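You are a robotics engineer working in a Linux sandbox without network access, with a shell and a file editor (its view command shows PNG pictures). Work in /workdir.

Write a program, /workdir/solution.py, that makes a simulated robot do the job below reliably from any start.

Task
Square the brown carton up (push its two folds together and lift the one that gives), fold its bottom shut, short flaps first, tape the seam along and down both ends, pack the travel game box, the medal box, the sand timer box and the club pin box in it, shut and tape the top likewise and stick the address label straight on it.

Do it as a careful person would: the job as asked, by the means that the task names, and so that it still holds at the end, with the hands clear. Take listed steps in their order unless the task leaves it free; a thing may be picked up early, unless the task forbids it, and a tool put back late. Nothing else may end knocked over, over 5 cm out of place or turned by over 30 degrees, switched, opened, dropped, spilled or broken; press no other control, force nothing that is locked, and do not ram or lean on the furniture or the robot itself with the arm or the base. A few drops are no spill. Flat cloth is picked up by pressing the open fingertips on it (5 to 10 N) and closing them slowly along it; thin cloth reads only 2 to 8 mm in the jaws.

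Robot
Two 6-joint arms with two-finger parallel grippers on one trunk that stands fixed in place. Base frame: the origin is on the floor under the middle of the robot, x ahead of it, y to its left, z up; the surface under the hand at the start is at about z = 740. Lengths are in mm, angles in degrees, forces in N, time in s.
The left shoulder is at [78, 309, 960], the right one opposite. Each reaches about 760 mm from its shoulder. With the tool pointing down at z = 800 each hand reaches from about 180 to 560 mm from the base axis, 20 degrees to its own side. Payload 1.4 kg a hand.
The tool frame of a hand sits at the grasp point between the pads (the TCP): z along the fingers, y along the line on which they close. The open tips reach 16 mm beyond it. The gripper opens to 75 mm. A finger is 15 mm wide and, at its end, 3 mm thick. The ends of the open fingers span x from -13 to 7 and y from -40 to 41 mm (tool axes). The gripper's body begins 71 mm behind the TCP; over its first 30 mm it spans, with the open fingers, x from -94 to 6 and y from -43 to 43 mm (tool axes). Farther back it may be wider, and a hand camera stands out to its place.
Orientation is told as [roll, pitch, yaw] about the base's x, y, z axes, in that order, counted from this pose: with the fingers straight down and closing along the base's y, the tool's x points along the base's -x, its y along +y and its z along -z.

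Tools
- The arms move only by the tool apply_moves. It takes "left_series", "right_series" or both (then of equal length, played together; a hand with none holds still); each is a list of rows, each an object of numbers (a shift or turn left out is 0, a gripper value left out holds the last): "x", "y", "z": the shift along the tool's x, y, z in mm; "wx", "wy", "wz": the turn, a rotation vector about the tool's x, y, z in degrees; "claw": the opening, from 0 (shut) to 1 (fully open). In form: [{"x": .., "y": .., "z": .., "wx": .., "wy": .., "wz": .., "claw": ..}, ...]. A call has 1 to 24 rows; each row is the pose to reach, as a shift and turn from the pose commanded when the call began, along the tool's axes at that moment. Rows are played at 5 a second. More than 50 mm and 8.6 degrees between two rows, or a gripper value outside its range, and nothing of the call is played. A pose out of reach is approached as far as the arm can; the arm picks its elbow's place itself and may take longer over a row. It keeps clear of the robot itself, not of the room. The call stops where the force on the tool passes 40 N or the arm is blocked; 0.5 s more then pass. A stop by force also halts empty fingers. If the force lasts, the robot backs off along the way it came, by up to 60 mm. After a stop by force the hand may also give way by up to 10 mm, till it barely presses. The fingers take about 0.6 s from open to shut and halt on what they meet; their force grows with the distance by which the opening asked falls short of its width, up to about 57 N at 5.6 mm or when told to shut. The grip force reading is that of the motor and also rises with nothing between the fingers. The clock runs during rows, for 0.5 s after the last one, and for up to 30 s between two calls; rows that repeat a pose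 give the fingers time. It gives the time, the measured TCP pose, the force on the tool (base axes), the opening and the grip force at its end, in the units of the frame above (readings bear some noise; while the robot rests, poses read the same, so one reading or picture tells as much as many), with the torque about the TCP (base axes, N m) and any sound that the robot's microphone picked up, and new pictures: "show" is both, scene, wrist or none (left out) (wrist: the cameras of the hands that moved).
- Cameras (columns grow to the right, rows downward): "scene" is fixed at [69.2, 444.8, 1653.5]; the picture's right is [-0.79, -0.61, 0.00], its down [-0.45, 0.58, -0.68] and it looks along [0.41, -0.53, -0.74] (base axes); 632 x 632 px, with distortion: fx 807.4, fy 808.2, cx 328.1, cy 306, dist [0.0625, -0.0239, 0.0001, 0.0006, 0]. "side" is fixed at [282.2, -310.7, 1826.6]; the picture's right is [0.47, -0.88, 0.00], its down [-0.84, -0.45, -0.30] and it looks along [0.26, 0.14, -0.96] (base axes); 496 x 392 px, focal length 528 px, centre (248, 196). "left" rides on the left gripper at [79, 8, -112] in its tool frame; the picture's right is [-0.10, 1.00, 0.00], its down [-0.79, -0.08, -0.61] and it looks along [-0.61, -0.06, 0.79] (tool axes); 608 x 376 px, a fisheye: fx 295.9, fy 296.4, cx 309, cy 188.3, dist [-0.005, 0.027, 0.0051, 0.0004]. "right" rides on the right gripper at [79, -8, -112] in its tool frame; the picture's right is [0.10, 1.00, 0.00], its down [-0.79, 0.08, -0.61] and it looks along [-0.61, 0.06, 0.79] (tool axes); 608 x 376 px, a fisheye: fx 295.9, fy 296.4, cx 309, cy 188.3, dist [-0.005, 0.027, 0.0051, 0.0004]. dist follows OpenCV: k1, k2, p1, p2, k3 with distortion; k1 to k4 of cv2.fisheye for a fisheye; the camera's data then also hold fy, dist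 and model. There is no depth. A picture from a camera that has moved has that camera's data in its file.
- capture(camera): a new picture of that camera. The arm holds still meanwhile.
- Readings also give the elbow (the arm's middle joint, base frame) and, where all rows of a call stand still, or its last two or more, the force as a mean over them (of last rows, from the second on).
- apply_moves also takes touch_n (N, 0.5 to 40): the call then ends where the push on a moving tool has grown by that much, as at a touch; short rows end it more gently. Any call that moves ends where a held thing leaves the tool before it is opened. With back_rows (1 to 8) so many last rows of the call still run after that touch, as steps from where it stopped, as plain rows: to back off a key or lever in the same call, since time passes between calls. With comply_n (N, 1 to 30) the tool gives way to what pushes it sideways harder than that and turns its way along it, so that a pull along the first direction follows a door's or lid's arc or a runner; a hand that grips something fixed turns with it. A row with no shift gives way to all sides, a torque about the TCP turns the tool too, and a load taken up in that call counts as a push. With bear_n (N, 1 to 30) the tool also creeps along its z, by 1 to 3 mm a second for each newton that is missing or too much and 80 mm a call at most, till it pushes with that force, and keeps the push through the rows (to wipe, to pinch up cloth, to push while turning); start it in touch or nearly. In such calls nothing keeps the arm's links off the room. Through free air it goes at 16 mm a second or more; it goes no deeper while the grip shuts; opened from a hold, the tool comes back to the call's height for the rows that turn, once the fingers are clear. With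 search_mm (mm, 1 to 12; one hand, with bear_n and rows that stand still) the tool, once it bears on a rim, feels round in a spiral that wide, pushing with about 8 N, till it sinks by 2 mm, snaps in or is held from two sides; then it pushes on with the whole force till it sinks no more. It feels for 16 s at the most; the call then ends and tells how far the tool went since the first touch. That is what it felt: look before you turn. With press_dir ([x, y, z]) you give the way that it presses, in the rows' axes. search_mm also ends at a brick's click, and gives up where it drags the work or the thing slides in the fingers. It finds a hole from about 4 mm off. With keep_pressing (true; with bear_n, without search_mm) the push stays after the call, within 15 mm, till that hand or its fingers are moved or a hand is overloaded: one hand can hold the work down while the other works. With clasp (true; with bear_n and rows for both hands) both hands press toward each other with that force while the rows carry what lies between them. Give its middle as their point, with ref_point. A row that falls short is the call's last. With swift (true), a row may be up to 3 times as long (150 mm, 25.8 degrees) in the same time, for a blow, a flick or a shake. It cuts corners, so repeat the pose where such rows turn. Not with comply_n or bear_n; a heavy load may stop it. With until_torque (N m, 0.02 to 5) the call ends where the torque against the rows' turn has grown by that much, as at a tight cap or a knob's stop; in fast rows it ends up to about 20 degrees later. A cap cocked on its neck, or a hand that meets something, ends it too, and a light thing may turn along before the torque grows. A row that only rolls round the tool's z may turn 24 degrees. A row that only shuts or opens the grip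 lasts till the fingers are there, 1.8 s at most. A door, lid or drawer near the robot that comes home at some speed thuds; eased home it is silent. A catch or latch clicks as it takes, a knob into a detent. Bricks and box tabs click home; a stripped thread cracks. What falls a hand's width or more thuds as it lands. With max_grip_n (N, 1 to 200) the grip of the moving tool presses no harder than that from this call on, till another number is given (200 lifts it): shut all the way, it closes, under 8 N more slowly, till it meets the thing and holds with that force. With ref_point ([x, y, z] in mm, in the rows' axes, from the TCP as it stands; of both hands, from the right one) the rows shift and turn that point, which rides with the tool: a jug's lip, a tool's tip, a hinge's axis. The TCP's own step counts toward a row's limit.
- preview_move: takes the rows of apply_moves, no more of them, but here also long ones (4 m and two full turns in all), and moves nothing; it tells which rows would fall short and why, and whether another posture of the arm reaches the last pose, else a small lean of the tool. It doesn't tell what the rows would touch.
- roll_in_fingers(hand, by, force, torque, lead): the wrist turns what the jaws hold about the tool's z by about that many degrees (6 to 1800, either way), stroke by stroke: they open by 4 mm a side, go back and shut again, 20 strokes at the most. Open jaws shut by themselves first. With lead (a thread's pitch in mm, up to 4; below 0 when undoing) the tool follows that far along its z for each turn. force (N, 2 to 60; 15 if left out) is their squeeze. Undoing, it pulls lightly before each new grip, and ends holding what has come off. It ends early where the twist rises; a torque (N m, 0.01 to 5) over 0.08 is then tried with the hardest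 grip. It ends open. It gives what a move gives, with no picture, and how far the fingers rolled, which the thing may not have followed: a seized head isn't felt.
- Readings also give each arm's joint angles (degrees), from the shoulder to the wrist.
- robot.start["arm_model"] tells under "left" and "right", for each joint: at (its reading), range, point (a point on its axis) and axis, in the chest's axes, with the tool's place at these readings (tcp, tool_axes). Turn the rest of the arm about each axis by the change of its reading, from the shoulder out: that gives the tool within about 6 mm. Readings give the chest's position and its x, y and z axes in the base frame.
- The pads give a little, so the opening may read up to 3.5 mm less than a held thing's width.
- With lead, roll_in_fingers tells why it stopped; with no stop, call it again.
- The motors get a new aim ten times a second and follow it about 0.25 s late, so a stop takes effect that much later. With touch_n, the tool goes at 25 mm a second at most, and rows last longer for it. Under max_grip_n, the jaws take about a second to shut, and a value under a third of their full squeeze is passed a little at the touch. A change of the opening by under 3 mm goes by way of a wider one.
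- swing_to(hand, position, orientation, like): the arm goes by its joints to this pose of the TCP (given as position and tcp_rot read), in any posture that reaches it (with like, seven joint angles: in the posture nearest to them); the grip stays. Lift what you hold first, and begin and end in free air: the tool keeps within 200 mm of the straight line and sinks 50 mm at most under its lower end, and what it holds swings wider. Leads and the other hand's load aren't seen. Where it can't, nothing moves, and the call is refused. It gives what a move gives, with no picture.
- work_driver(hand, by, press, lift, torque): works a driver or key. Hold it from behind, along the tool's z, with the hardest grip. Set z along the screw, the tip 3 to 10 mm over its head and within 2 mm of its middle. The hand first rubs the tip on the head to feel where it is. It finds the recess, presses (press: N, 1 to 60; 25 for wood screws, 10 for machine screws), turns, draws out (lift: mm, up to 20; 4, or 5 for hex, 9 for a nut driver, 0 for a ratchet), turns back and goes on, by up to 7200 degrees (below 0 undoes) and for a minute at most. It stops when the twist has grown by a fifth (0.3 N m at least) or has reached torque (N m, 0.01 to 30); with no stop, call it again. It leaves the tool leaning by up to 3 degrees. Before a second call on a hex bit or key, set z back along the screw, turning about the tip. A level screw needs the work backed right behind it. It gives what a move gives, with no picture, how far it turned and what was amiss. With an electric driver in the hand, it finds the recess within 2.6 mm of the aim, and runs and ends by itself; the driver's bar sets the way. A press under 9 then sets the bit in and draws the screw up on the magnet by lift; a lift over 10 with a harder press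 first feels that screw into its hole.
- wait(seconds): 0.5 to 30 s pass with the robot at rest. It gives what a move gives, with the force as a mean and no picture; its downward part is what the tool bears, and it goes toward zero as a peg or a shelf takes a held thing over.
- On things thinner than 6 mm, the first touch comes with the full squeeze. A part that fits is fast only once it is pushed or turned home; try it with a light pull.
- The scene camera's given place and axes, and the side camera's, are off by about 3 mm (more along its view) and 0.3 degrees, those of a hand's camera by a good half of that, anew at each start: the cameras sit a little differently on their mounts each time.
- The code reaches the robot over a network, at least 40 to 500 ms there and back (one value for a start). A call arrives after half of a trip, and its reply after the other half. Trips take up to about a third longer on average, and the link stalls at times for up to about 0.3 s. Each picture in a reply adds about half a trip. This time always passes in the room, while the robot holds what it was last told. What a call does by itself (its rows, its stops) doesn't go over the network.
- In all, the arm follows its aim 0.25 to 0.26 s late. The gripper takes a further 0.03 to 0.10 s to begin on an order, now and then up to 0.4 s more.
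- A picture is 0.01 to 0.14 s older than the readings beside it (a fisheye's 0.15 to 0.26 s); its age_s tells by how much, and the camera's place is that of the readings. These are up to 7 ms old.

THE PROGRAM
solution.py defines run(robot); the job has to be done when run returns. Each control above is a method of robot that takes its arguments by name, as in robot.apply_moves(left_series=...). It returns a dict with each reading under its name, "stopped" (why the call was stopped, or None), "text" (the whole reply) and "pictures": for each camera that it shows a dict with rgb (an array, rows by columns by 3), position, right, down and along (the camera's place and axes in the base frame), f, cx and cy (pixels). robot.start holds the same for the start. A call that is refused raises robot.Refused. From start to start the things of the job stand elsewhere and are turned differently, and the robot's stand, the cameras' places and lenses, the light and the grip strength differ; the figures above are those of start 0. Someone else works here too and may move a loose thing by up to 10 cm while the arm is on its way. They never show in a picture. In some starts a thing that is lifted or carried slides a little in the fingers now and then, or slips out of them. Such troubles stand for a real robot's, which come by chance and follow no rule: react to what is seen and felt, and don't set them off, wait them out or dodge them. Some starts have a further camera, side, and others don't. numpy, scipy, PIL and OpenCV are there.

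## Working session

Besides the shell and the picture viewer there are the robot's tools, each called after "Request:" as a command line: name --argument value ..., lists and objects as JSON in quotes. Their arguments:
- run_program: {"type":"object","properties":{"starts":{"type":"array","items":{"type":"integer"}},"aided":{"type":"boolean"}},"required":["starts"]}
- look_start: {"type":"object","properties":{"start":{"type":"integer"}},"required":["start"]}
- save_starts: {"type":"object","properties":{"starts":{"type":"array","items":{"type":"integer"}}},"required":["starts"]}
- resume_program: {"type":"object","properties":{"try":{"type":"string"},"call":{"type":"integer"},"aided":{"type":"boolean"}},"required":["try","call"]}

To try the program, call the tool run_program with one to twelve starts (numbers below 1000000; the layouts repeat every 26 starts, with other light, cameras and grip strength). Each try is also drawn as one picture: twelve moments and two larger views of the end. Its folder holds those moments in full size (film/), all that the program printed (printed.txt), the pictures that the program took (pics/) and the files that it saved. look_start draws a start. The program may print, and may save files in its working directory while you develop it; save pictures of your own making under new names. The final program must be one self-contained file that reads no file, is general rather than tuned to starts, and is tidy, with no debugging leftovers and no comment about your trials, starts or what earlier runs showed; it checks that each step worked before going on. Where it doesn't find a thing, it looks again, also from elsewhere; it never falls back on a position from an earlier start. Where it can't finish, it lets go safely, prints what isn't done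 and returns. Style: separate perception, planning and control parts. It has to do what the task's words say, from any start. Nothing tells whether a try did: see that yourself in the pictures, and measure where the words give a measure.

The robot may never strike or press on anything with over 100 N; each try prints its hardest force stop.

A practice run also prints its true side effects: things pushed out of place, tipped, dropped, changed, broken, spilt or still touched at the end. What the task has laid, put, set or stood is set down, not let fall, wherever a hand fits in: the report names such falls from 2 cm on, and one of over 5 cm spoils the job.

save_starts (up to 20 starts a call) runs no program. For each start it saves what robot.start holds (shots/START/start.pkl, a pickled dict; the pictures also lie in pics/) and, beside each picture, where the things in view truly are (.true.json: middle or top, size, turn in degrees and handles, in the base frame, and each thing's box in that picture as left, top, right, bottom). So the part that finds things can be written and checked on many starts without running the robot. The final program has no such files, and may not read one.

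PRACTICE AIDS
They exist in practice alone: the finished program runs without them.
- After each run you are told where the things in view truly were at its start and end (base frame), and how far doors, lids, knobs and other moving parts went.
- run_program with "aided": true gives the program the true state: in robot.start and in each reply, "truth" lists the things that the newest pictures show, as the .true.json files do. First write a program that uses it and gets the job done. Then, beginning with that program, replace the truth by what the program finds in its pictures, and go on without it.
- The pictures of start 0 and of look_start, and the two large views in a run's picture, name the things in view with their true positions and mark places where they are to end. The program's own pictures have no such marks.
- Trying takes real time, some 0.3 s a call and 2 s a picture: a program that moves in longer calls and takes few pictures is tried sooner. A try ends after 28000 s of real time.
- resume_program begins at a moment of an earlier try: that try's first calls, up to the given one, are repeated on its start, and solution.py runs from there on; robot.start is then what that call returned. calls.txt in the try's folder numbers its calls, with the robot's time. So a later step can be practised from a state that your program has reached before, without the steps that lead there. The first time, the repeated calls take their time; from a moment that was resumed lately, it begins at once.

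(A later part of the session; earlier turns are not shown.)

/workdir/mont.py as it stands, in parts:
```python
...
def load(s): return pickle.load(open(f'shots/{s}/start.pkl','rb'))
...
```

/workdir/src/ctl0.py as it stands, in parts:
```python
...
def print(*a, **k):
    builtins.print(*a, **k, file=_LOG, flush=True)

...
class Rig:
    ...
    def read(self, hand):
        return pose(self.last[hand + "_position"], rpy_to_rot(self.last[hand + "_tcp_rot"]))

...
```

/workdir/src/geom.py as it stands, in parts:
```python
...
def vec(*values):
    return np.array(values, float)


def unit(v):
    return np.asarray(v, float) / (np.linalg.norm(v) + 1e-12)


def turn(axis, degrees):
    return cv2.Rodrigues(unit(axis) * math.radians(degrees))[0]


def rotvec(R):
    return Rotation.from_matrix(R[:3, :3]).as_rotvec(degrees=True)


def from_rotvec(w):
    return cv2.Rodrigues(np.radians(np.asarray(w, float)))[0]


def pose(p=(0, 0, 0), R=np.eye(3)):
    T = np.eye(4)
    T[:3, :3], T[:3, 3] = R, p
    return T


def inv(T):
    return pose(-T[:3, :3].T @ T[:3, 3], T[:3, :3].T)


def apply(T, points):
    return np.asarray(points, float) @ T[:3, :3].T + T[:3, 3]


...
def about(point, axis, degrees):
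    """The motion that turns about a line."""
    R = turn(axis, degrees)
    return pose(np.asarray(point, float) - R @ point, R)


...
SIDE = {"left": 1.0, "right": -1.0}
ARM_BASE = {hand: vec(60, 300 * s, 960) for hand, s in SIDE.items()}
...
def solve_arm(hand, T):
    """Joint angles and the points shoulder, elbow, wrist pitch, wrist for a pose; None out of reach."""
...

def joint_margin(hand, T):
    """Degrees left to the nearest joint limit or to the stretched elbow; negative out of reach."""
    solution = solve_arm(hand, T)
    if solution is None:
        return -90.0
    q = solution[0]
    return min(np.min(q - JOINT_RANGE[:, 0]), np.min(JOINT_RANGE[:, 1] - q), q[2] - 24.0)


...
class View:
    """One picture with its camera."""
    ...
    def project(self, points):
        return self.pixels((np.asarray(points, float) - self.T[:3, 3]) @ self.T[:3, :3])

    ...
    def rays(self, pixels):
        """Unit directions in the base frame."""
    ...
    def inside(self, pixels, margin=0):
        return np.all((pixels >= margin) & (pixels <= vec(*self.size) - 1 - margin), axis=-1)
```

View /workdir/view/a.jpg

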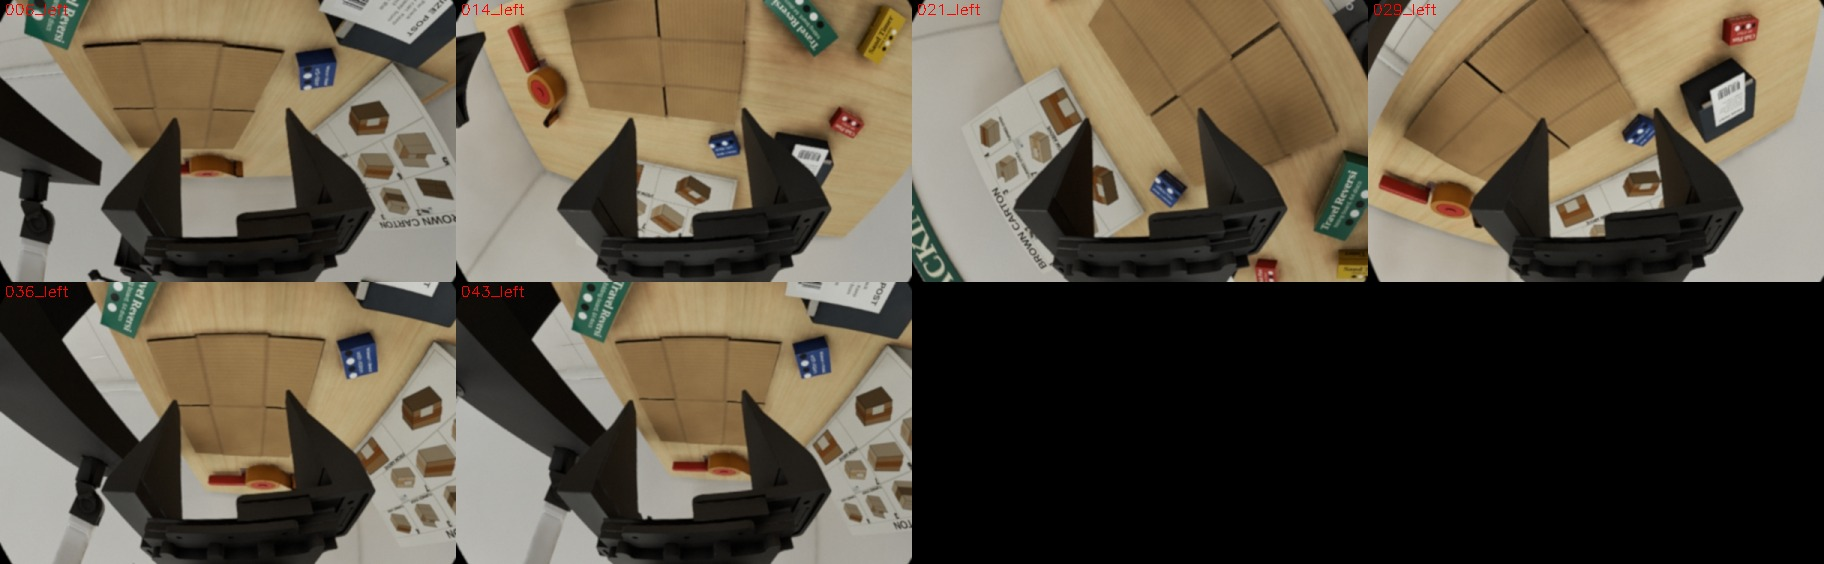

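```bash
cd /workdir; cat > ba.py <<'EOF'
import sys;sys.path.insert(0,'src')
from geom import *
import pickle,json,glob
from scipy.optimize import least_squares
from scipy.sparse import lil_matrix
np.set_printoptions(precision=2,suppress=True,linewidth=170)
def loadpic(f):
    d=json.load(open(f[:-4]+'.json'));d['rgb']=cv2.imread(f)[:,:,::-1].copy();return d
def ortho(v,z=748,sc=1.0,x0=180,x1=760,y0=-720,y1=380):
    xs=np.arange(x1,x0,-1/sc);ys=np.arange(y1,y0,-1/sc)
    P=np.stack(np.broadcast_arrays(xs[:,None],ys[None,:],z),-1)
    uv=v.project(P).astype(np.float32)
    im=cv2.remap(v.rgb,uv[...,0],uv[...,1],cv2.INTER_CUBIC)
    ok=v.inside(uv,3)
    if v.fisheye:
        g=cv2.dilate((v.rgb.max(2)<60).astype(np.uint8),np.ones((3,3)))
        n,lab=cv2.connectedComponents(g); m=(lab==lab[370,304]).astype(np.uint8);m=cv2.dilate(m,np.ones((9,9)))
        ok&=cv2.remap(m,uv[...,0],uv[...,1],cv2.INTER_NEAREST)==0
    return im,ok,uv,P
def solve(run):
    D=pickle.load(open(run+'/data.pkl','rb'))
    V=[View(loadpic(f)) for f in sorted(glob.glob(run+'/pics/*scene.png'))[-1:]+sorted(glob.glob(run+'/pics/*side.png'))[-1:]]+[View(d['pic']) for d in D['data']]
    sift=cv2.SIFT_create(contrastThreshold=0.012);F=[]
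    for v in V:
        im,ok,uv,P=ortho(v)
        g=cv2.GaussianBlur(cv2.cvtColor(im,cv2.COLOR_RGB2GRAY),(0,0),0.8)
        kp=sift.detect(g,cv2.erode(ok.astype(np.uint8),np.ones((7,7))))
        kp=list({(round(k.pt[0],1),round(k.pt[1],1)):k for k in kp if k.size>3}.values())
        for k in kp:k.angle=0
        kp,de=sift.compute(g,kp)
        xy=np.array([k.pt for k in kp]);W=np.column_stack([760-xy[:,1],380-xy[:,0],np.full(len(xy),748)])
        F.append((W,v.project(W),de/np.linalg.norm(de,axis=1,keepdims=True)))
    M=[]
    for i in range(len(V)):
        for j in range(i):
            s=F[i][2]@F[j][2].T; s[np.linalg.norm(F[i][0][:,None]-F[j][0][None],axis=2)>90]=0
            b=s.argmax(1);ss=np.sort(s,1);d1=np.sqrt(2-2*ss[:,-1]);d2=np.sqrt(2-2*ss[:,-2])
            ok=(d1<0.75*d2)&(s.argmax(0)[b]==np.arange(len(b)))
            a=np.where(ok)[0];b=b[ok]
            if len(a)<10: continue
            H,inl=cv2.findHomography(F[i][0][a,:2],F[j][0][b,:2],cv2.RANSAC,8)
            if H is None or inl.sum()<10: continue
            inl=inl.ravel()>0
            M.append((i,j,F[i][1][a[inl]],F[j][1][b[inl]]))
    print(len(M),'pairs',sum(len(m[2]) for m in M),'matches; with fixed',[(m[0],m[1],len(m[2])) for m in M if m[1]<2][:20])
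    own=[(V[i].rays(a)@V[i].T[:3,:3],V[j].rays(b)@V[j].T[:3,:3]) for i,j,a,b in M]
    def poses(x): return [pose(v.T[:3,3]+x[6*i:6*i+3],from_rotvec(x[6*i+3:6*i+6])@v.T[:3,:3]) for i,v in enumerate(V)]
    def res(x):
        T=poses(x);out=[]
        for (i,j,_,_),(a,b) in zip(M,own):
            a=a@T[i][:3,:3].T;b=b@T[j][:3,:3].T;p,q=T[i][:3,3],T[j][:3,3]
            A=p+a*((746-p[2])/a[:,2])[:,None];B=q+b*((746-q[2])/b[:,2])[:,None]
            e=(A-B)[:,:2];u=(a/a[:,2:]-b/b[:,2:])[:,:2];n=np.linalg.norm(u,axis=1,keepdims=True);u=u/n
            out+=[(e[:,0]*u[:,1]-e[:,1]*u[:,0])/0.8,(e*u).sum(1)/np.hypot(0.8,6*n[:,0])]
        return np.concatenate(out)
    S=lil_matrix((2*sum(len(m[2]) for m in M)+6*len(V),6*len(V)));k=0
    for i,j,a,b in M:
        S[k:k+2*len(a),6*i:6*i+6]=1;S[k:k+2*len(a),6*j:6*j+6]=1;k+=2*len(a)
    for i in range(6*len(V)):S[k+i,i]=1
    sig=np.concatenate([[1,1,1,.1,.1,.1]]*2+[[60,60,60,12,12,12]]*(len(V)-2))
    x=np.zeros(6*len(V))
    from scipy.optimize._numdiff import approx_derivative,group_columns
    S=S.tocsr();G=group_columns(S)
    for c in [30]*3+[10]*3+[3]*4+[1.5]*8:
        f=lambda x:np.concatenate([res(x),x/sig])
        r=f(x);J=approx_derivative(f,x,method='2-point',abs_step=1e-3,sparsity=(S,G),f0=r)
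        w=1/(1+(r/c)**2);w[-len(x):]=1
        Jw=J.multiply(w[:,None]).tocsr();x-=np.linalg.solve((J.T@Jw).toarray(),Jw.T@r)
    print('median res',np.median(np.abs(r)),x[:12])
    return D,V,poses(x),x.reshape(-1,6)
if __name__=='__main__':
  for run in sys.argv[1:]:
    D,V,T,x=solve(run)
    for d,t,xx in zip(D['data'],T[2:],x[2:]):
        d['true']=t;print(d['hand'][0],np.delete(d['q'],2).round(0),xx)
    pickle.dump(D,open(run+'/ba.pkl','wb'))
EOF
time python3 ba.py runs/008_start19; cat runs/008_start14/log.txt | cut -c1-150
```

```text
147 pairs 3775 matches; with fixed [(1, 0, 23), (2, 1, 15), (3, 1, 11), (4, 1, 10), (5, 0, 20), (5, 1, 34), (6, 0, 14), (6, 1, 41), (8, 0, 20), (8, 1, 33), (9, 1, 12), (11, 0, 18), (11, 1, 15), (12, 0, 15), (12, 1, 27), (13, 1, 12), (14, 1, 16), (16, 1, 16), (17, 1, 26), (18, 0, 13)]
median res 0.701013461756151 [ 0.23  0.11 -1.91 -0.87  0.01  0.3  -0.28 -0.18 -3.28 -0.45 -0.34 -0.31]
l [ 38.  32.  88.  31.  69. -30.] [ 15.1   15.62 -25.66  -0.02   1.16  -2.51]
l [ 65.  16.  95.  50.  95. -27.] [ 15.12  17.71 -17.71   1.12   0.46  -2.64]
l [ 62.   6. 110.  31.  93. -16.] [ 13.01  18.18 -21.04   1.39   0.01  -2.43]
l [50. 40. 44. 79. 81. 58.] [  3.63  14.01 -17.2    1.39   0.69  -2.44]
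l [49. 36. 65. 51. 61. 78.] [  3.71   8.49 -21.27   1.31  -0.07  -1.81]
l [ 27.  24. 104.  23.  46.  -9.] [ 10.25  13.82 -27.61  -0.61   0.95  -2.16]
l [ 56.  33.  85.  20.  89. 110.] [  3.43   3.09 -28.41   3.03  -0.31  -1.44]
l [ 35.  42.  53.  73.  54. -47.] [ 15.63  13.66 -24.51  -0.73   1.14  -2.67]
l [ 48.   8. 107.  28.  66.  12.] [ 11.66  19.3  -24.67   0.51   0.19  -1.95]
l [ 60.  52.  39.  81. 105.  36.] [  9.44  15.77 -12.15   1.95   1.52  -2.45]
l [53. 32. 60. 78. 92. 30.] [  7.11  17.11 -14.78   1.34   1.16  -2.7 ]
l [47. 22. 88. 44. 81.  8.] [ 10.31  18.42 -19.88   1.01   0.92  -2.7 ]
l [ 40.  44.  58.  67.  69. -43.] [ 14.89  12.82 -22.64  -0.29   1.3   -2.89]
l [ 47.  35.  72.  71.  52. -18.] [ 14.38  16.52 -19.44  -0.65   0.73  -2.44]
l [ 36.  60.  37.  63.  78. -40.] [ 13.68  11.8  -25.34  -0.04   1.73  -3.02]
l [ 35.  38.  67.  65.  64. -49.] [ 15.43  13.13 -25.06  -0.62   1.37  -2.9 ]
r [ 25. -18. 132.  55.  98.  44.] [ -6.89  -2.74 -16.34  -4.01  -0.54   4.65]
[6]  l pos [ 234.5 -157.2  930.4] rpy [-20.6 -27.8  15.4] err [-0.6  1.3  0.8] [-0.2  0.2 -0. ] F [ 0.  -0.9  1.1] w 74.9 0.0
[9]  r pos [ 260.5 -309.7  884.6] rpy [  1.7 -49.1   7.1] err [-1.1 -0.1  1.2] [ 0.2  0.2 -0.2] F [ 0.7 -1.   0.5] w 74.9 0.0
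  TEXT ["right hand out of reach, approached as far as the arm can: row 1 (row 1: the arm would meet the robot's body; short by 18.0 mm and 2.0 degree
real	0m16.155s
user	0m13.560s
sys	0m1.443s
```

```bash
cd /workdir; cat > t2.py <<'EOF'
from ba import *
D=pickle.load(open('runs/008_start19/ba.pkl','rb'))
ims=[]
for i in (4,6):
    d=D['data'][i];v=View(d['pic']);v.T=d['true']
    im,ok,uv,P=ortho(v,750,2.2,235,535,-470,-50)
    im=im[:,:,::-1].copy()
    for x in (259,334.5,435.5,511): cv2.line(im,(0,int((535-x)*2.2)),(25,int((535-x)*2.2)),(255,0,0),1)
    for y in (-75,-225,-445): cv2.line(im,(int((-50-y)*2.2),0),(int((-50-y)*2.2),25),(255,0,0),1)
    ims.append(im)
cv2.imwrite('view/a.jpg',np.hstack(ims))
for n,t in D['truth'].items():
    if n[0:2]=='c ' : print(n,t.get('centre'),t.get('pivot'),t.get('handles'))
EOF
python3 t2.py; grep TEXT runs/008_start14/log.txt
```

```text
c inside None None None
c left bottom flap [300.0, -150.0, 748.0] [338.0, -150.0, 748.0] [[270.0, -174.0, 749.0]]
c front bottom flap [296.0, -185.0, 742.0] [334.0, -185.0, 742.0] [[266.0, -149.0, 742.0]]
c left wall [385.0, -150.0, 748.0] [385.0, -225.0, 749.0] None
c left top flap [470.0, -150.0, 748.0] [432.0, -150.0, 748.0] [[500.0, -150.0, 748.0]]
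c back bottom flap [296.0, -335.0, 751.0] [334.0, -335.0, 751.0] [[266.0, -371.0, 751.0]]
c front top flap [474.0, -185.0, 742.0] [436.0, -185.0, 742.0] [[504.0, -185.0, 742.0]]
c back wall [385.0, -335.0, 751.0] [385.0, -445.0, 749.0] None
c right bottom flap [300.0, -370.0, 744.0] [338.0, -370.0, 744.0] [[270.0, -346.0, 744.0]]
  TEXT ["right hand out of reach, approached as far as the arm can: row 1 (row 1: the arm would meet the robot's body; short by 18.0 mm and 2.0 degrees)"]
```

View /workdir/view/a.jpg

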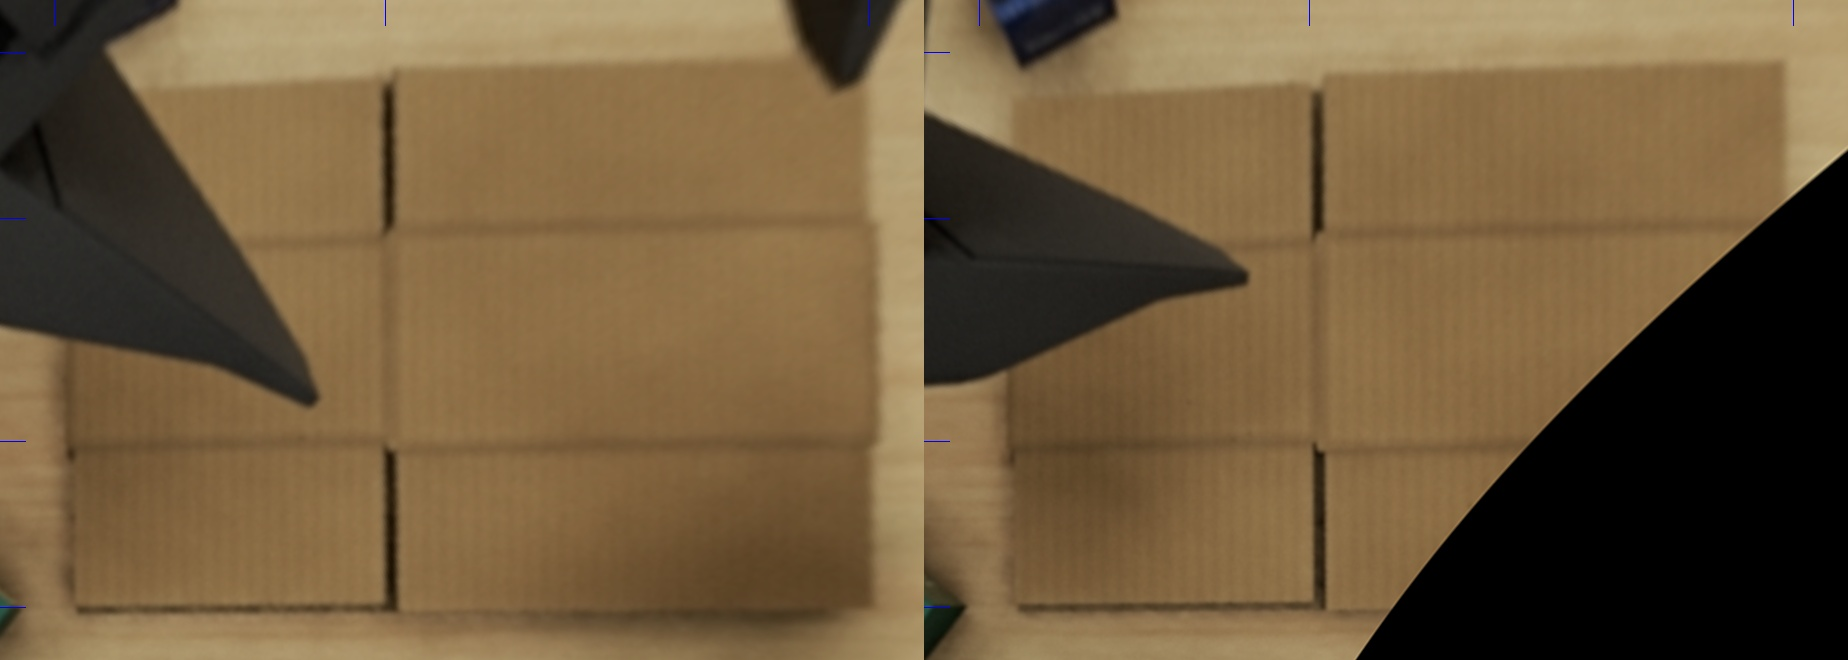

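```bash
cd /workdir; cat > src/edge0.py <<'EOF'

TABLE = 740.0
LENGTH, WIDTH, BOARD, FLAP = 220.0, 150.0, 3.5, 74.5
WALLS = ("front", "right", "back", "left")
HALF_WALL = {"front": 50.5, "back": 50.5, "left": 47.0, "right": 47.0}


def carton_panels(skew=90.0, flaps=None):
    """The carton's boards as name -> (pose, half sizes).

    Carton frame: origin in the middle of the front wall's inner face, x along that wall toward the right
    wall, y toward the top, z into the carton. flaps: (wall, end) -> fold angle, end -1 bottom, +1 top.
    """
    up = vec(math.cos(math.radians(skew)), 0, math.sin(math.radians(skew)))
    corners = [-LENGTH / 2 * X, LENGTH / 2 * X, LENGTH / 2 * X + WIDTH * up, -LENGTH / 2 * X + WIDTH * up]
    panels = {}
    for i, wall in enumerate(WALLS):
        a, b = corners[i], corners[(i + 1) % 4]
        along, span = unit(b - a), np.linalg.norm(b - a)
        face = pose((a + b) / 2, np.column_stack([along, Y, np.cross(along, Y)]))
        panels[wall] = face @ pose([0, 0, -BOARD / 2]), vec(span / 2, HALF_WALL[wall], BOARD / 2)
        for end in (-1, 1):
            angle = (flaps or {}).get((wall, end), 0.0)
            hinge = face @ pose([0, end * HALF_WALL[wall], 0], turn(X, end * angle))
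            panels[wall, end] = hinge @ pose([0, end * FLAP / 2, -BOARD / 2]), vec(span / 2 - 2.5, FLAP / 2, BOARD / 2)
    return panels


def hidden(boxes, eye, points):
    """Which points some box hides from the eye."""
    out = np.zeros(len(points), bool)
    for T, half in boxes:
        o = (eye - T[:3, 3]) @ T[:3, :3]
        d = (points - eye) @ T[:3, :3]
        d = np.where(np.abs(d) < 1e-9, 1e-9, d)
        a, b = (-half + 0.2 - o) / d, (half - 0.2 - o) / d
        enter, leave = np.minimum(a, b).max(1), np.maximum(a, b).min(1)
        out |= (enter < leave) & (enter < 0.999) & (leave > 0)
    return out


def box_edges(T, half, eye, step):
    """Points and directions, in the box's frame, along its outline and its broad ridges as the eye sees them."""
    o = (eye - T[:3, 3]) @ T[:3, :3]
    points, dirs = [np.zeros((0, 3))], [np.zeros((0, 3))]
    for k in range(3):
        i, j = (k + 1) % 3, (k + 2) % 3
        n = int(2 * half[k] / step)
        if n < 2:
            continue
        for si in (-1, 1):
            for sj in (-1, 1):
                seen = int(si * o[i] > half[i]) + int(sj * o[j] > half[j])
                if seen == 1 or (seen == 2 and min(half[i], half[j]) > 4):
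                    p = np.zeros((n, 3))
                    p[:, k], p[:, i], p[:, j] = ((np.arange(n) + 0.5) / n * 2 - 1) * half[k], si * half[i], sj * half[j]
                    points.append(p)
                    dirs.append(np.tile(np.eye(3)[k], (n, 1)))
    return np.vstack(points), np.vstack(dirs)
EOF
cat > fit0.py <<'EOF'
import sys;sys.path.insert(0,'src')
exec(open('src/geom.py').read()+open('src/edge0.py').read())
import pickle,json,glob
np.set_printoptions(precision=2,suppress=True,linewidth=170)
def loadpic(f):
    d=json.load(open(f[:-4]+'.json'));d['rgb']=cv2.imread(f)[:,:,::-1].copy();return d
def world(T0):
    c=T0['c'];C=pose([*c['centre'][:2],743.5],turn(Z,c['yaw']))
    B=[(C@T,h) for T,h in carton_panels(2.0).values()]
    for n,t in T0.items():
        if 'box' in n or 'feeder' in n: B.append((pose(t['centre'],turn(Z,t['yaw'])),vec(*t['size'])/2))
    return B
def samples(B,eye,step=6):
    P=[];D=[];I=[]
    for i,(T,h) in enumerate(B):
        p,d=box_edges(T,h,eye,step);P.append(apply(T,p));D.append(d@T[:3,:3].T);I+=[i]*len(p)
    P=np.vstack(P);D=np.vstack(D);I=np.array(I)
    ok=~hidden(B,eye,P)
    # drop hinges between coplanar boards
    for i,(T,h) in enumerate(B[:12]):
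        q=apply(inv(T),P); ok&=~((I!=i)&np.all(np.abs(q)<h+[0.3,0.3,0.3],axis=1))
    return P[ok],D[ok],I[ok]
def handmask(v):
    g=cv2.morphologyEx((v.rgb.max(2)<70).astype(np.uint8),cv2.MORPH_OPEN,np.ones((3,3)))
    n,lab=cv2.connectedComponents(g); m=(lab==lab[370,304]).astype(np.uint8);return cv2.dilate(m,np.ones((9,9)))
def fit(v,B,radii=(24,16,10,6,4,3,3)):
    img=cv2.GaussianBlur(np.log(v.rgb.astype(np.float32)+20),(0,0),1.0);m=handmask(v)
    for rad in radii:
        P,D,I=samples(B,v.position)
        uv=v.project(P);t=v.project(P+D)-uv;t/=np.linalg.norm(t,axis=1,keepdims=True);n=t[:,::-1]*[1,-1]
        ok=v.inside(uv,4);ok[ok]=m[uv[ok,1].astype(int),uv[ok,0].astype(int)]==0
        P,uv,n,t=P[ok],uv[ok],n[ok],t[ok]
        s=np.arange(-rad-1,rad+1.1,0.5)
        prof=0
        for a in (-1.5,0,1.5):
            q=(uv[:,None]+n[:,None]*s[None,:,None]+a*t[:,None]).astype(np.float32)
            prof=prof+cv2.remap(img,q[...,0],q[...,1],cv2.INTER_LINEAR,borderMode=cv2.BORDER_REPLICATE)/3
        g=np.linalg.norm(prof[:,4:]-prof[:,:-4],axis=2);s=s[2:-2]
        g[cv2.remap(m,q[...,0],q[...,1],cv2.INTER_NEAREST)[:,2:-2]>0]=0
        peak=(g>=np.roll(g,1,1))&(g>np.roll(g,-1,1))&(g>0.06);peak[:,[0,-1]]=False
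        sc=peak*np.minimum(g,0.2)*np.exp(-0.5*(s/rad*1.5)**2)
        k=sc.argmax(1);good=sc.max(1)>0;k=np.clip(k,1,len(s)-2);r=np.arange(len(k))
        off=s[k]+0.25*(g[r,k-1]-g[r,k+1])/np.minimum(g[r,k-1]-2*g[r,k]+g[r,k+1],-1e-6)
        J=np.zeros((len(P),6));T0=v.T
        def mv(x): return pose(T0[:3,3]+x[:3],from_rotvec(x[3:])@T0[:3,:3])
        for i in range(6):
            v.T=mv(np.eye(6)[i]*.01);J[:,i]=((v.project(P)-uv)*n).sum(1)/.01
        x=np.zeros(6)
        for c in (rad,rad/2,rad/3,rad/4,rad/4):
            w=good/(1+((off-J@x)/c)**2)**2
            H=J.T@(J*w[:,None]);x=np.linalg.solve(H+np.diag([1e-2]*3+[.3]*3)*rad,J.T@(w*off))
        v.T=mv(x)
    return (np.abs(off-J@x)[good]<1).sum()/len(P),len(P),H
def overlay(v,B):
    im=v.rgb[:,:,::-1].copy();im=cv2.resize(im,None,fx=1.5,fy=1.5,interpolation=cv2.INTER_CUBIC)
    for u in (v.project(samples(B,v.position)[0])+.5)*1.5-.5: cv2.circle(im,(int(u[0]*8),int(u[1]*8)),6,(0,0,255),-1,cv2.LINE_AA,3)
    return im
if __name__=='__main__':
    D=pickle.load(open('runs/008_start19/ba.pkl','rb'));B=world(D['truth']);ims=[]
    for d in D['data']:
        v=View(d['pic']);T0=v.T;v.T=d['true'];s,n,H=fit(v,B);d['true']=v.T;d['H']=H
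        print(d['hand'][0],np.delete(d['q'],2).round(0),v.T[:3,3]-T0[:3,3],rotvec(v.T[:3,:3]@T0[:3,:3].T),round(s,2),n);ims.append(overlay(v,B))
    cv2.imwrite('view/a.jpg',np.vstack([np.hstack(ims[0:2]),np.hstack([ims[4],ims[6]])]))
    pickle.dump(D,open('runs/008_start19/fit.pkl','wb'))
EOF
python3 fit0.py
```

```text
l [ 38.  32.  88.  31.  69. -30.] [ 4.24 12.67 -4.91] [ 2.47 -0.45 -1.57] 0.61 379
l [ 65.  16.  95.  50.  95. -27.] [ 8.27 -2.03  0.92] [ 5.05 -1.03 -1.97] 0.65 362
l [ 62.   6. 110.  31.  93. -16.] [13.56 15.05 -6.64] [ 3.36 -0.87 -2.73] 0.64 380
l [50. 40. 44. 79. 81. 58.] [ 5.59 -0.83 -1.21] [ 4.    0.8  -2.38] 0.66 502
l [49. 36. 65. 51. 61. 78.] [ 9.19  3.31 -7.07] [ 3.07  0.45 -2.11] 0.76 428
l [ 27.  24. 104.  23.  46.  -9.] [  4.16   8.78 -14.3 ] [ 0.97  0.07 -1.35] 0.62 366
l [ 56.  33.  85.  20.  89. 110.] [-18.65   1.06 -46.3 ] [ 4.15 -5.77 -1.02] 0.58 376
l [ 35.  42.  53.  73.  54. -47.] [-2.44  7.05 -5.38] [ 1.4  -1.61 -1.97] 0.73 323
l [ 48.   8. 107.  28.  66.  12.] [  7.5   10.5  -15.45] [ 2.57 -1.61 -2.02] 0.68 358
l [ 60.  52.  39.  81. 105.  36.] [7.76 4.66 1.07] [ 4.47  0.83 -2.24] 0.69 451
l [53. 32. 60. 78. 92. 30.] [8.89 5.88 2.99] [ 3.68  1.11 -2.74] 0.73 427
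l [47. 22. 88. 44. 81.  8.] [-5.2  -2.99 -6.98] [ 4.7  -1.51 -0.85] 0.58 449
l [ 40.  44.  58.  67.  69. -43.] [11.01  6.64 -3.53] [ 1.93 -0.08 -3.65] 0.62 357
l [ 47.  35.  72.  71.  52. -18.] [15.69  7.92 -0.52] [ 1.69  0.98 -1.63] 0.74 270
l [ 36.  60.  37.  63.  78. -40.] [  9.66   8.45 -13.64] [ 1.35  1.15 -2.8 ] 0.54 354
l [ 35.  38.  67.  65.  64. -49.] [  8.06   7.85 -11.51] [ 1.01  0.55 -2.27] 0.6 382
r [ 25. -18. 132.  55.  98.  44.] [-0.66 -6.36 -1.59] [-1.82  0.5   4.36] 0.86 438
```

View /workdir/view/a.jpg

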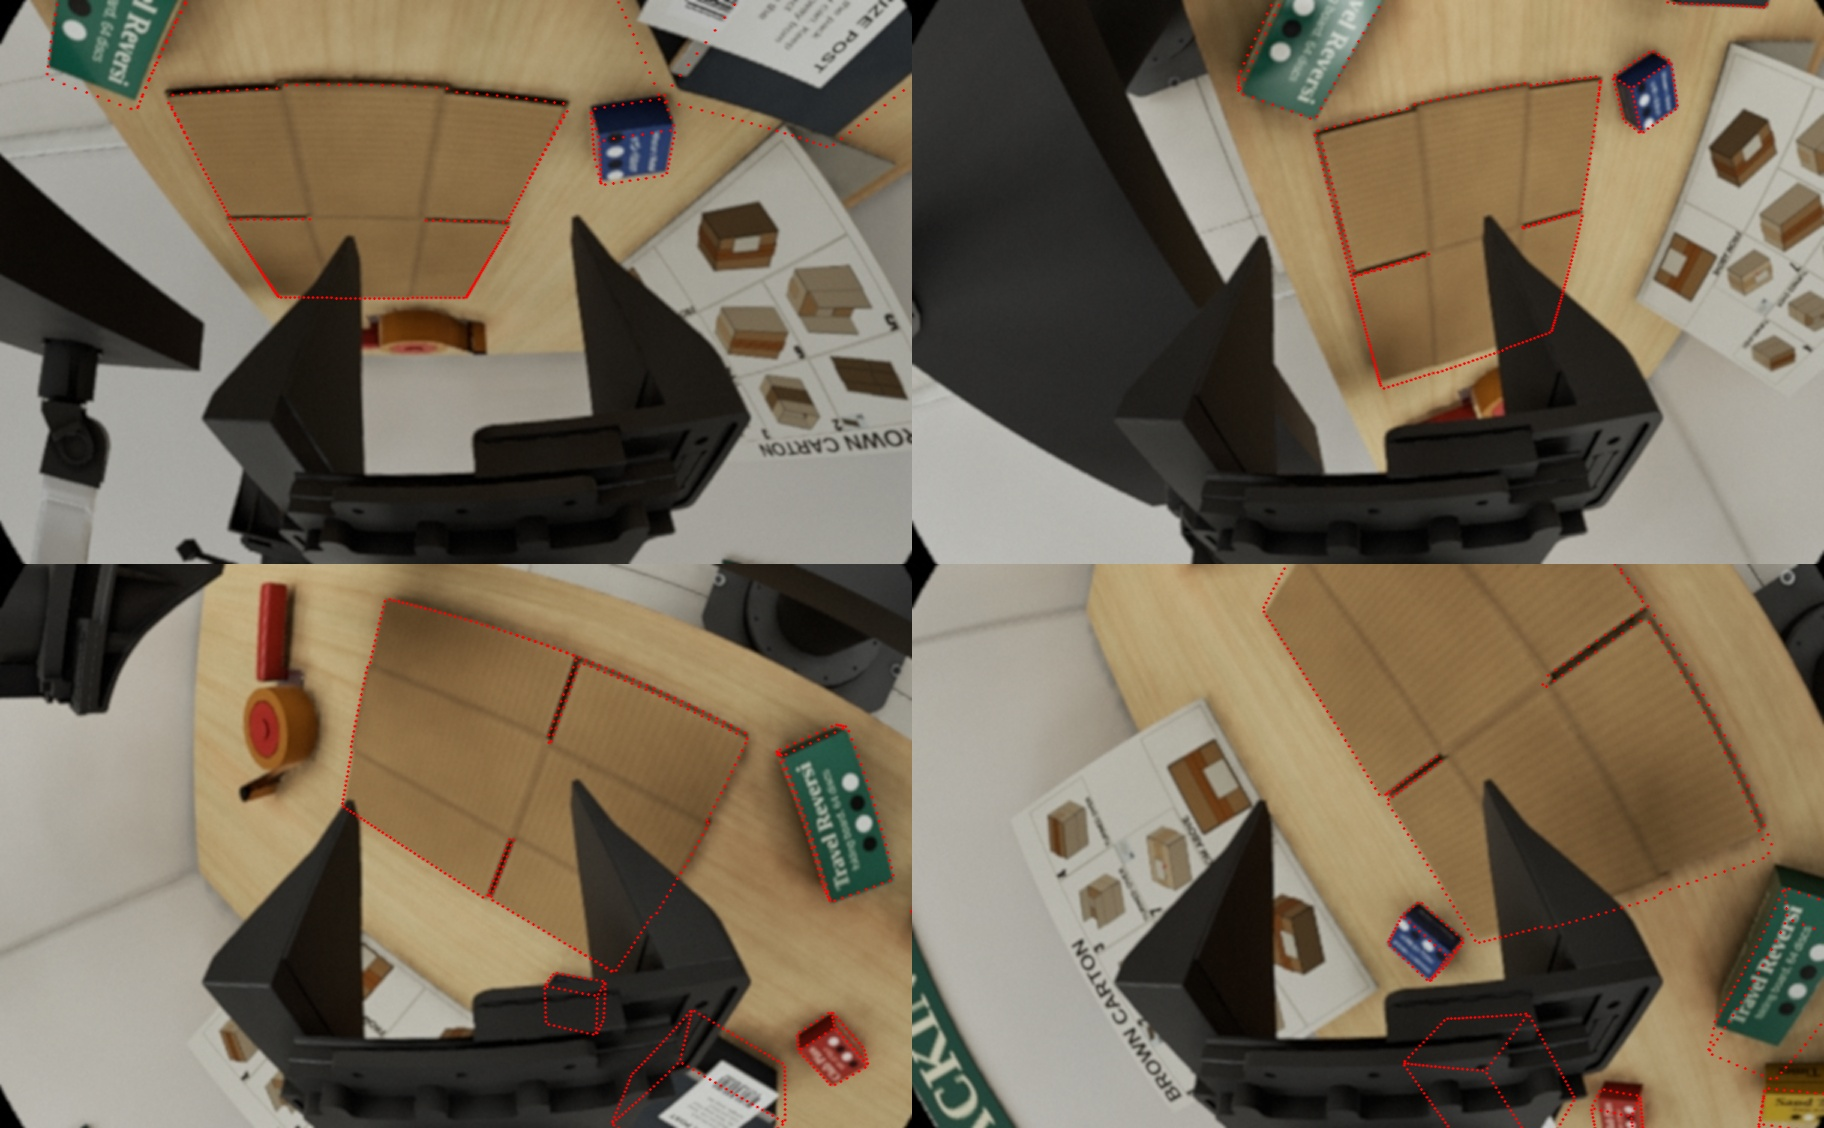

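```bash
cd /workdir; python3 - <<'EOF'
s=open('src/geom.py').read()
s=s.replace('''def joint_margin(hand, T):''','''def arm_frames(hand, q):
    """The tool's pose, and each joint's point and axis, for joint angles."""
    s = SIDE[hand]
    points = np.array([[0, 0, 0], [20, 0, 0], [20, 0, 264], [265, 0, 324], [339, 0, 324], [339, 0, 324]]) + ARM_BASE[hand]
    joint_axes = np.array([-s * Z, Y, Y, Y, s * Z, -s * X])
    T = np.eye(4)
    for i, angle in enumerate(q - vec(0, 0, 90, 0, 90, 0)):
        step = about(points[i], joint_axes[i], angle)
        points[i], joint_axes[i] = apply(T, points[i]), T[:3, :3] @ joint_axes[i]
        T = T @ step
    return T @ pose(ARM_BASE[hand] + [505.3, 0, 280], np.column_stack([-Z, Y, X])), points, joint_axes


def joint_margin(hand, T):''')
open('src/geom.py','w').write(s)
EOF
cat > fit1.py <<'EOF'
from fit0 import *
def torques(hand,q):
    T,p,a=arm_frames(hand,q)
    com=[(1,1.2,(p[1]+p[2])/2),(2,1.0,(p[2]*.4+p[3]*.6)),(3,.45,p[4]),(4,.4,apply(T,[-44,0,-140])),(5,.55,apply(T,[-35,0,-85]))]
    t=np.zeros(6)
    for k,m,c in com:
        for j in range(k+1): t[j]+=np.cross(c-p[j],[0,0,-9.81*m])@a[j]/1000
    return t
def measure(v,img,m,B,rad):
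    P,D,I=samples(B,v.position)
    uv=v.project(P);t=v.project(P+D)-uv;t/=np.linalg.norm(t,axis=1,keepdims=True);n=t[:,::-1]*[1,-1]
    ok=v.inside(uv,4);ok[ok]=m[uv[ok,1].astype(int),uv[ok,0].astype(int)]==0
    P,uv,n,t=P[ok],uv[ok],n[ok],t[ok]
    s=np.arange(-rad-1,rad+1.1,0.5);prof=0
    for a in (-1.5,0,1.5):
        q=(uv[:,None]+n[:,None]*s[None,:,None]+a*t[:,None]).astype(np.float32)
        prof=prof+cv2.remap(img,q[...,0],q[...,1],cv2.INTER_LINEAR,borderMode=cv2.BORDER_REPLICATE)/3
    g=np.linalg.norm(prof[:,4:]-prof[:,:-4],axis=2);s=s[2:-2]
    g[cv2.remap(m,q[...,0],q[...,1],cv2.INTER_NEAREST)[:,2:-2]>0]=0
    peak=(g>=np.roll(g,1,1))&(g>np.roll(g,-1,1))&(g>0.06);peak[:,[0,-1]]=False
    sc=peak*np.minimum(g,0.2)*np.exp(-0.5*(s/rad*1.5)**2)
    k=sc.argmax(1);good=sc.max(1)>0;k=np.clip(k,1,len(s)-2);r=np.arange(len(k))
    off=s[k]+0.25*(g[r,k-1]-g[r,k+1])/np.minimum(g[r,k-1]-2*g[r,k]+g[r,k+1],-1e-6)
    return P[good],uv[good],n[good],off[good],len(P)
def joint_fit(data,B,hand,radii,x0=None,free=0.0,extra=True):
    V=[View(d['pic']) for d in data];Q=[solve_arm(hand,d['read'])[0] for d in data]
    Cs=[inv(arm_frames(hand,q)[0])@v.T for q,v in zip(Q,V)];tq=[torques(hand,q) for q in Q]
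    I=[cv2.GaussianBlur(np.log(v.rgb.astype(np.float32)+20),(0,0),1.0) for v in V];M=[handmask(v) for v in V]
    N=24;x=np.zeros(N+6*len(V))
    if x0 is not None: x[:len(x0)]=x0
    sig=np.concatenate([[3]*6,[.01,.5,.5,2,2,2],[.01,.01,.01,.01,1,1],[1.5]*3+[.15]*3,[free+1e-4]*6*len(V)])
    if not extra: sig[6:18]=1e-4
    def cam(i,x): return arm_frames(hand,Q[i]+x[:6]+x[6:12]*tq[i]+x[12:18]*np.tanh(tq[i]/.05)+x[N+6*i:N+6*i+6])[0]@Cs[i]@pose(x[18:21],from_rotvec(x[21:24]))
    for rad in radii:
        Js=[];rs=[];tot=0
        for i,v in enumerate(V):
            v.T=cam(i,x);P,uv,n,off,k=measure(v,I[i],M[i],B,rad);tot+=k
            J=np.zeros((len(P),len(x)))
            for j in [*range(N),*range(N+6*i,N+6*i+6)]:
                y=x.copy();y[j]+=.01;v.T=cam(i,y);J[:,j]=((v.project(P)-uv)*n).sum(1)/.01
            Js.append(J);rs.append(off)
        J=np.vstack(Js);r=np.concatenate(rs);d=np.zeros(len(x))
        for c in (rad,rad/2,rad/3,rad/4,rad/4):
            w=0.1/(1+((r-J@d)/c)**2)**2
            H=J.T@(J*w[:,None])+np.diag(sig**-2.);d=np.linalg.solve(H,J.T@(w*r)-x/sig**2)
        x+=d
    for i,v in enumerate(V):v.T=cam(i,x)
    print('inl',(np.abs(r-J@d)<1).sum()/tot,'off',x[:6],'comp',x[6:12],'lash',x[12:18],'cam',x[18:24]);print('  sd',np.sqrt(np.diag(np.linalg.inv(H)))[:24])
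    return x,V
if __name__=='__main__':
    D=pickle.load(open('runs/008_start19/ba.pkl','rb'));B=world(D['truth'])
    data=[d for d in D['data'] if d['hand']=='left']
    x,V=joint_fit(data,B,'left',(30,30,24,20,16,12,10,6,4,3,3),extra=False)
    x,V=joint_fit(data,B,'left',(10,6,4,3,3),x)
    x,V=joint_fit(data,B,'left',(6,4,4,3,3,3),x,free=.2)
    print(x[24:].reshape(-1,6))
    ims=[overlay(v,B) for v in V]
    cv2.imwrite('view/a.jpg',np.vstack([np.hstack(ims[0:2]),np.hstack([ims[4],ims[6]])]))
EOF
time python3 fit1.py
```

```text
inl 0.464 off [-0.45 -0.32  1.61  1.01  0.95 -3.68] comp [ 0. -0.  0.  0. -0.  0.] lash [ 0. -0.  0. -0. -0.  0.] cam [ 2.37 -0.37  2.78  0.12  0.07  0.  ]
  sd [0.05 0.13 0.18 0.13 0.06 0.16 0.   0.   0.   0.   0.   0.   0.   0.   0.   0.   0.   0.   0.58 0.56 0.43 0.07 0.11 0.13]
inl 0.49959116925592806 off [-0.4   2.47 -1.89  2.54  1.05 -3.42] comp [ 0.   -0.11  0.13  0.21 -0.64  0.12] lash [ 0.    0.   -0.    0.   -0.05  0.53] cam [ 0.73 -0.24  0.81  0.05  0.13  0.09]
  sd [0.05 0.32 0.6  0.17 0.06 0.17 0.01 0.01 0.11 0.19 0.42 1.99 0.01 0.01 0.01 0.01 0.06 0.25 0.59 0.76 0.81 0.08 0.11 0.13]
inl 0.6542726679712981 off [-0.5   2.59 -1.35  2.59  1.03 -3.55] comp [ 0.   -0.08 -0.09  0.76  0.46  0.04] lash [ 0.    0.   -0.   -0.   -0.24  0.23] cam [-0.06  0.59  0.27  0.08  0.04  0.04]
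  sd [0.1  0.53 1.54 0.28 0.15 0.2  0.01 0.05 0.28 0.37 0.87 1.99 0.01 0.01 0.01 0.01 0.16 0.34 0.71 0.86 0.98 0.1  0.12 0.13]
[[-0.08 -0.12 -0.08 -0.05  0.05 -0.02]
 [-0.19  0.05  0.08  0.06  0.07  0.07]
 [ 0.03  0.03  0.02 -0.   -0.06 -0.01]
 [ 0.05 -0.03 -0.01  0.02 -0.03 -0.04]
 [ 0.07  0.09  0.12  0.11 -0.03  0.01]
 [ 0.22 -0.1  -0.04  0.01 -0.14 -0.06]
 [-0.02  0.08 -0.06 -0.08  0.   -0.03]
 [ 0.1  -0.01 -0.01 -0.01 -0.06 -0.01]
 [-0.1   0.01  0.06  0.04  0.03  0.03]
 [-0.03  0.05 -0.02 -0.07 -0.    0.04]
 [ 0.02 -0.02 -0.02 -0.01 -0.03  0.01]
 [ 0.02 -0.03 -0.03  0.    0.03 -0.05]
 [ 0.12 -0.03 -0.03 -0.01 -0.01 -0.02]
 [-0.31  0.16  0.11  0.04  0.21  0.11]
 [ 0.07 -0.05 -0.01  0.01 -0.04 -0.06]
 [ 0.03 -0.06 -0.08 -0.05 -0.    0.04]]
real	0m5.267s
user	0m7.967s
sys	0m0.104s
```

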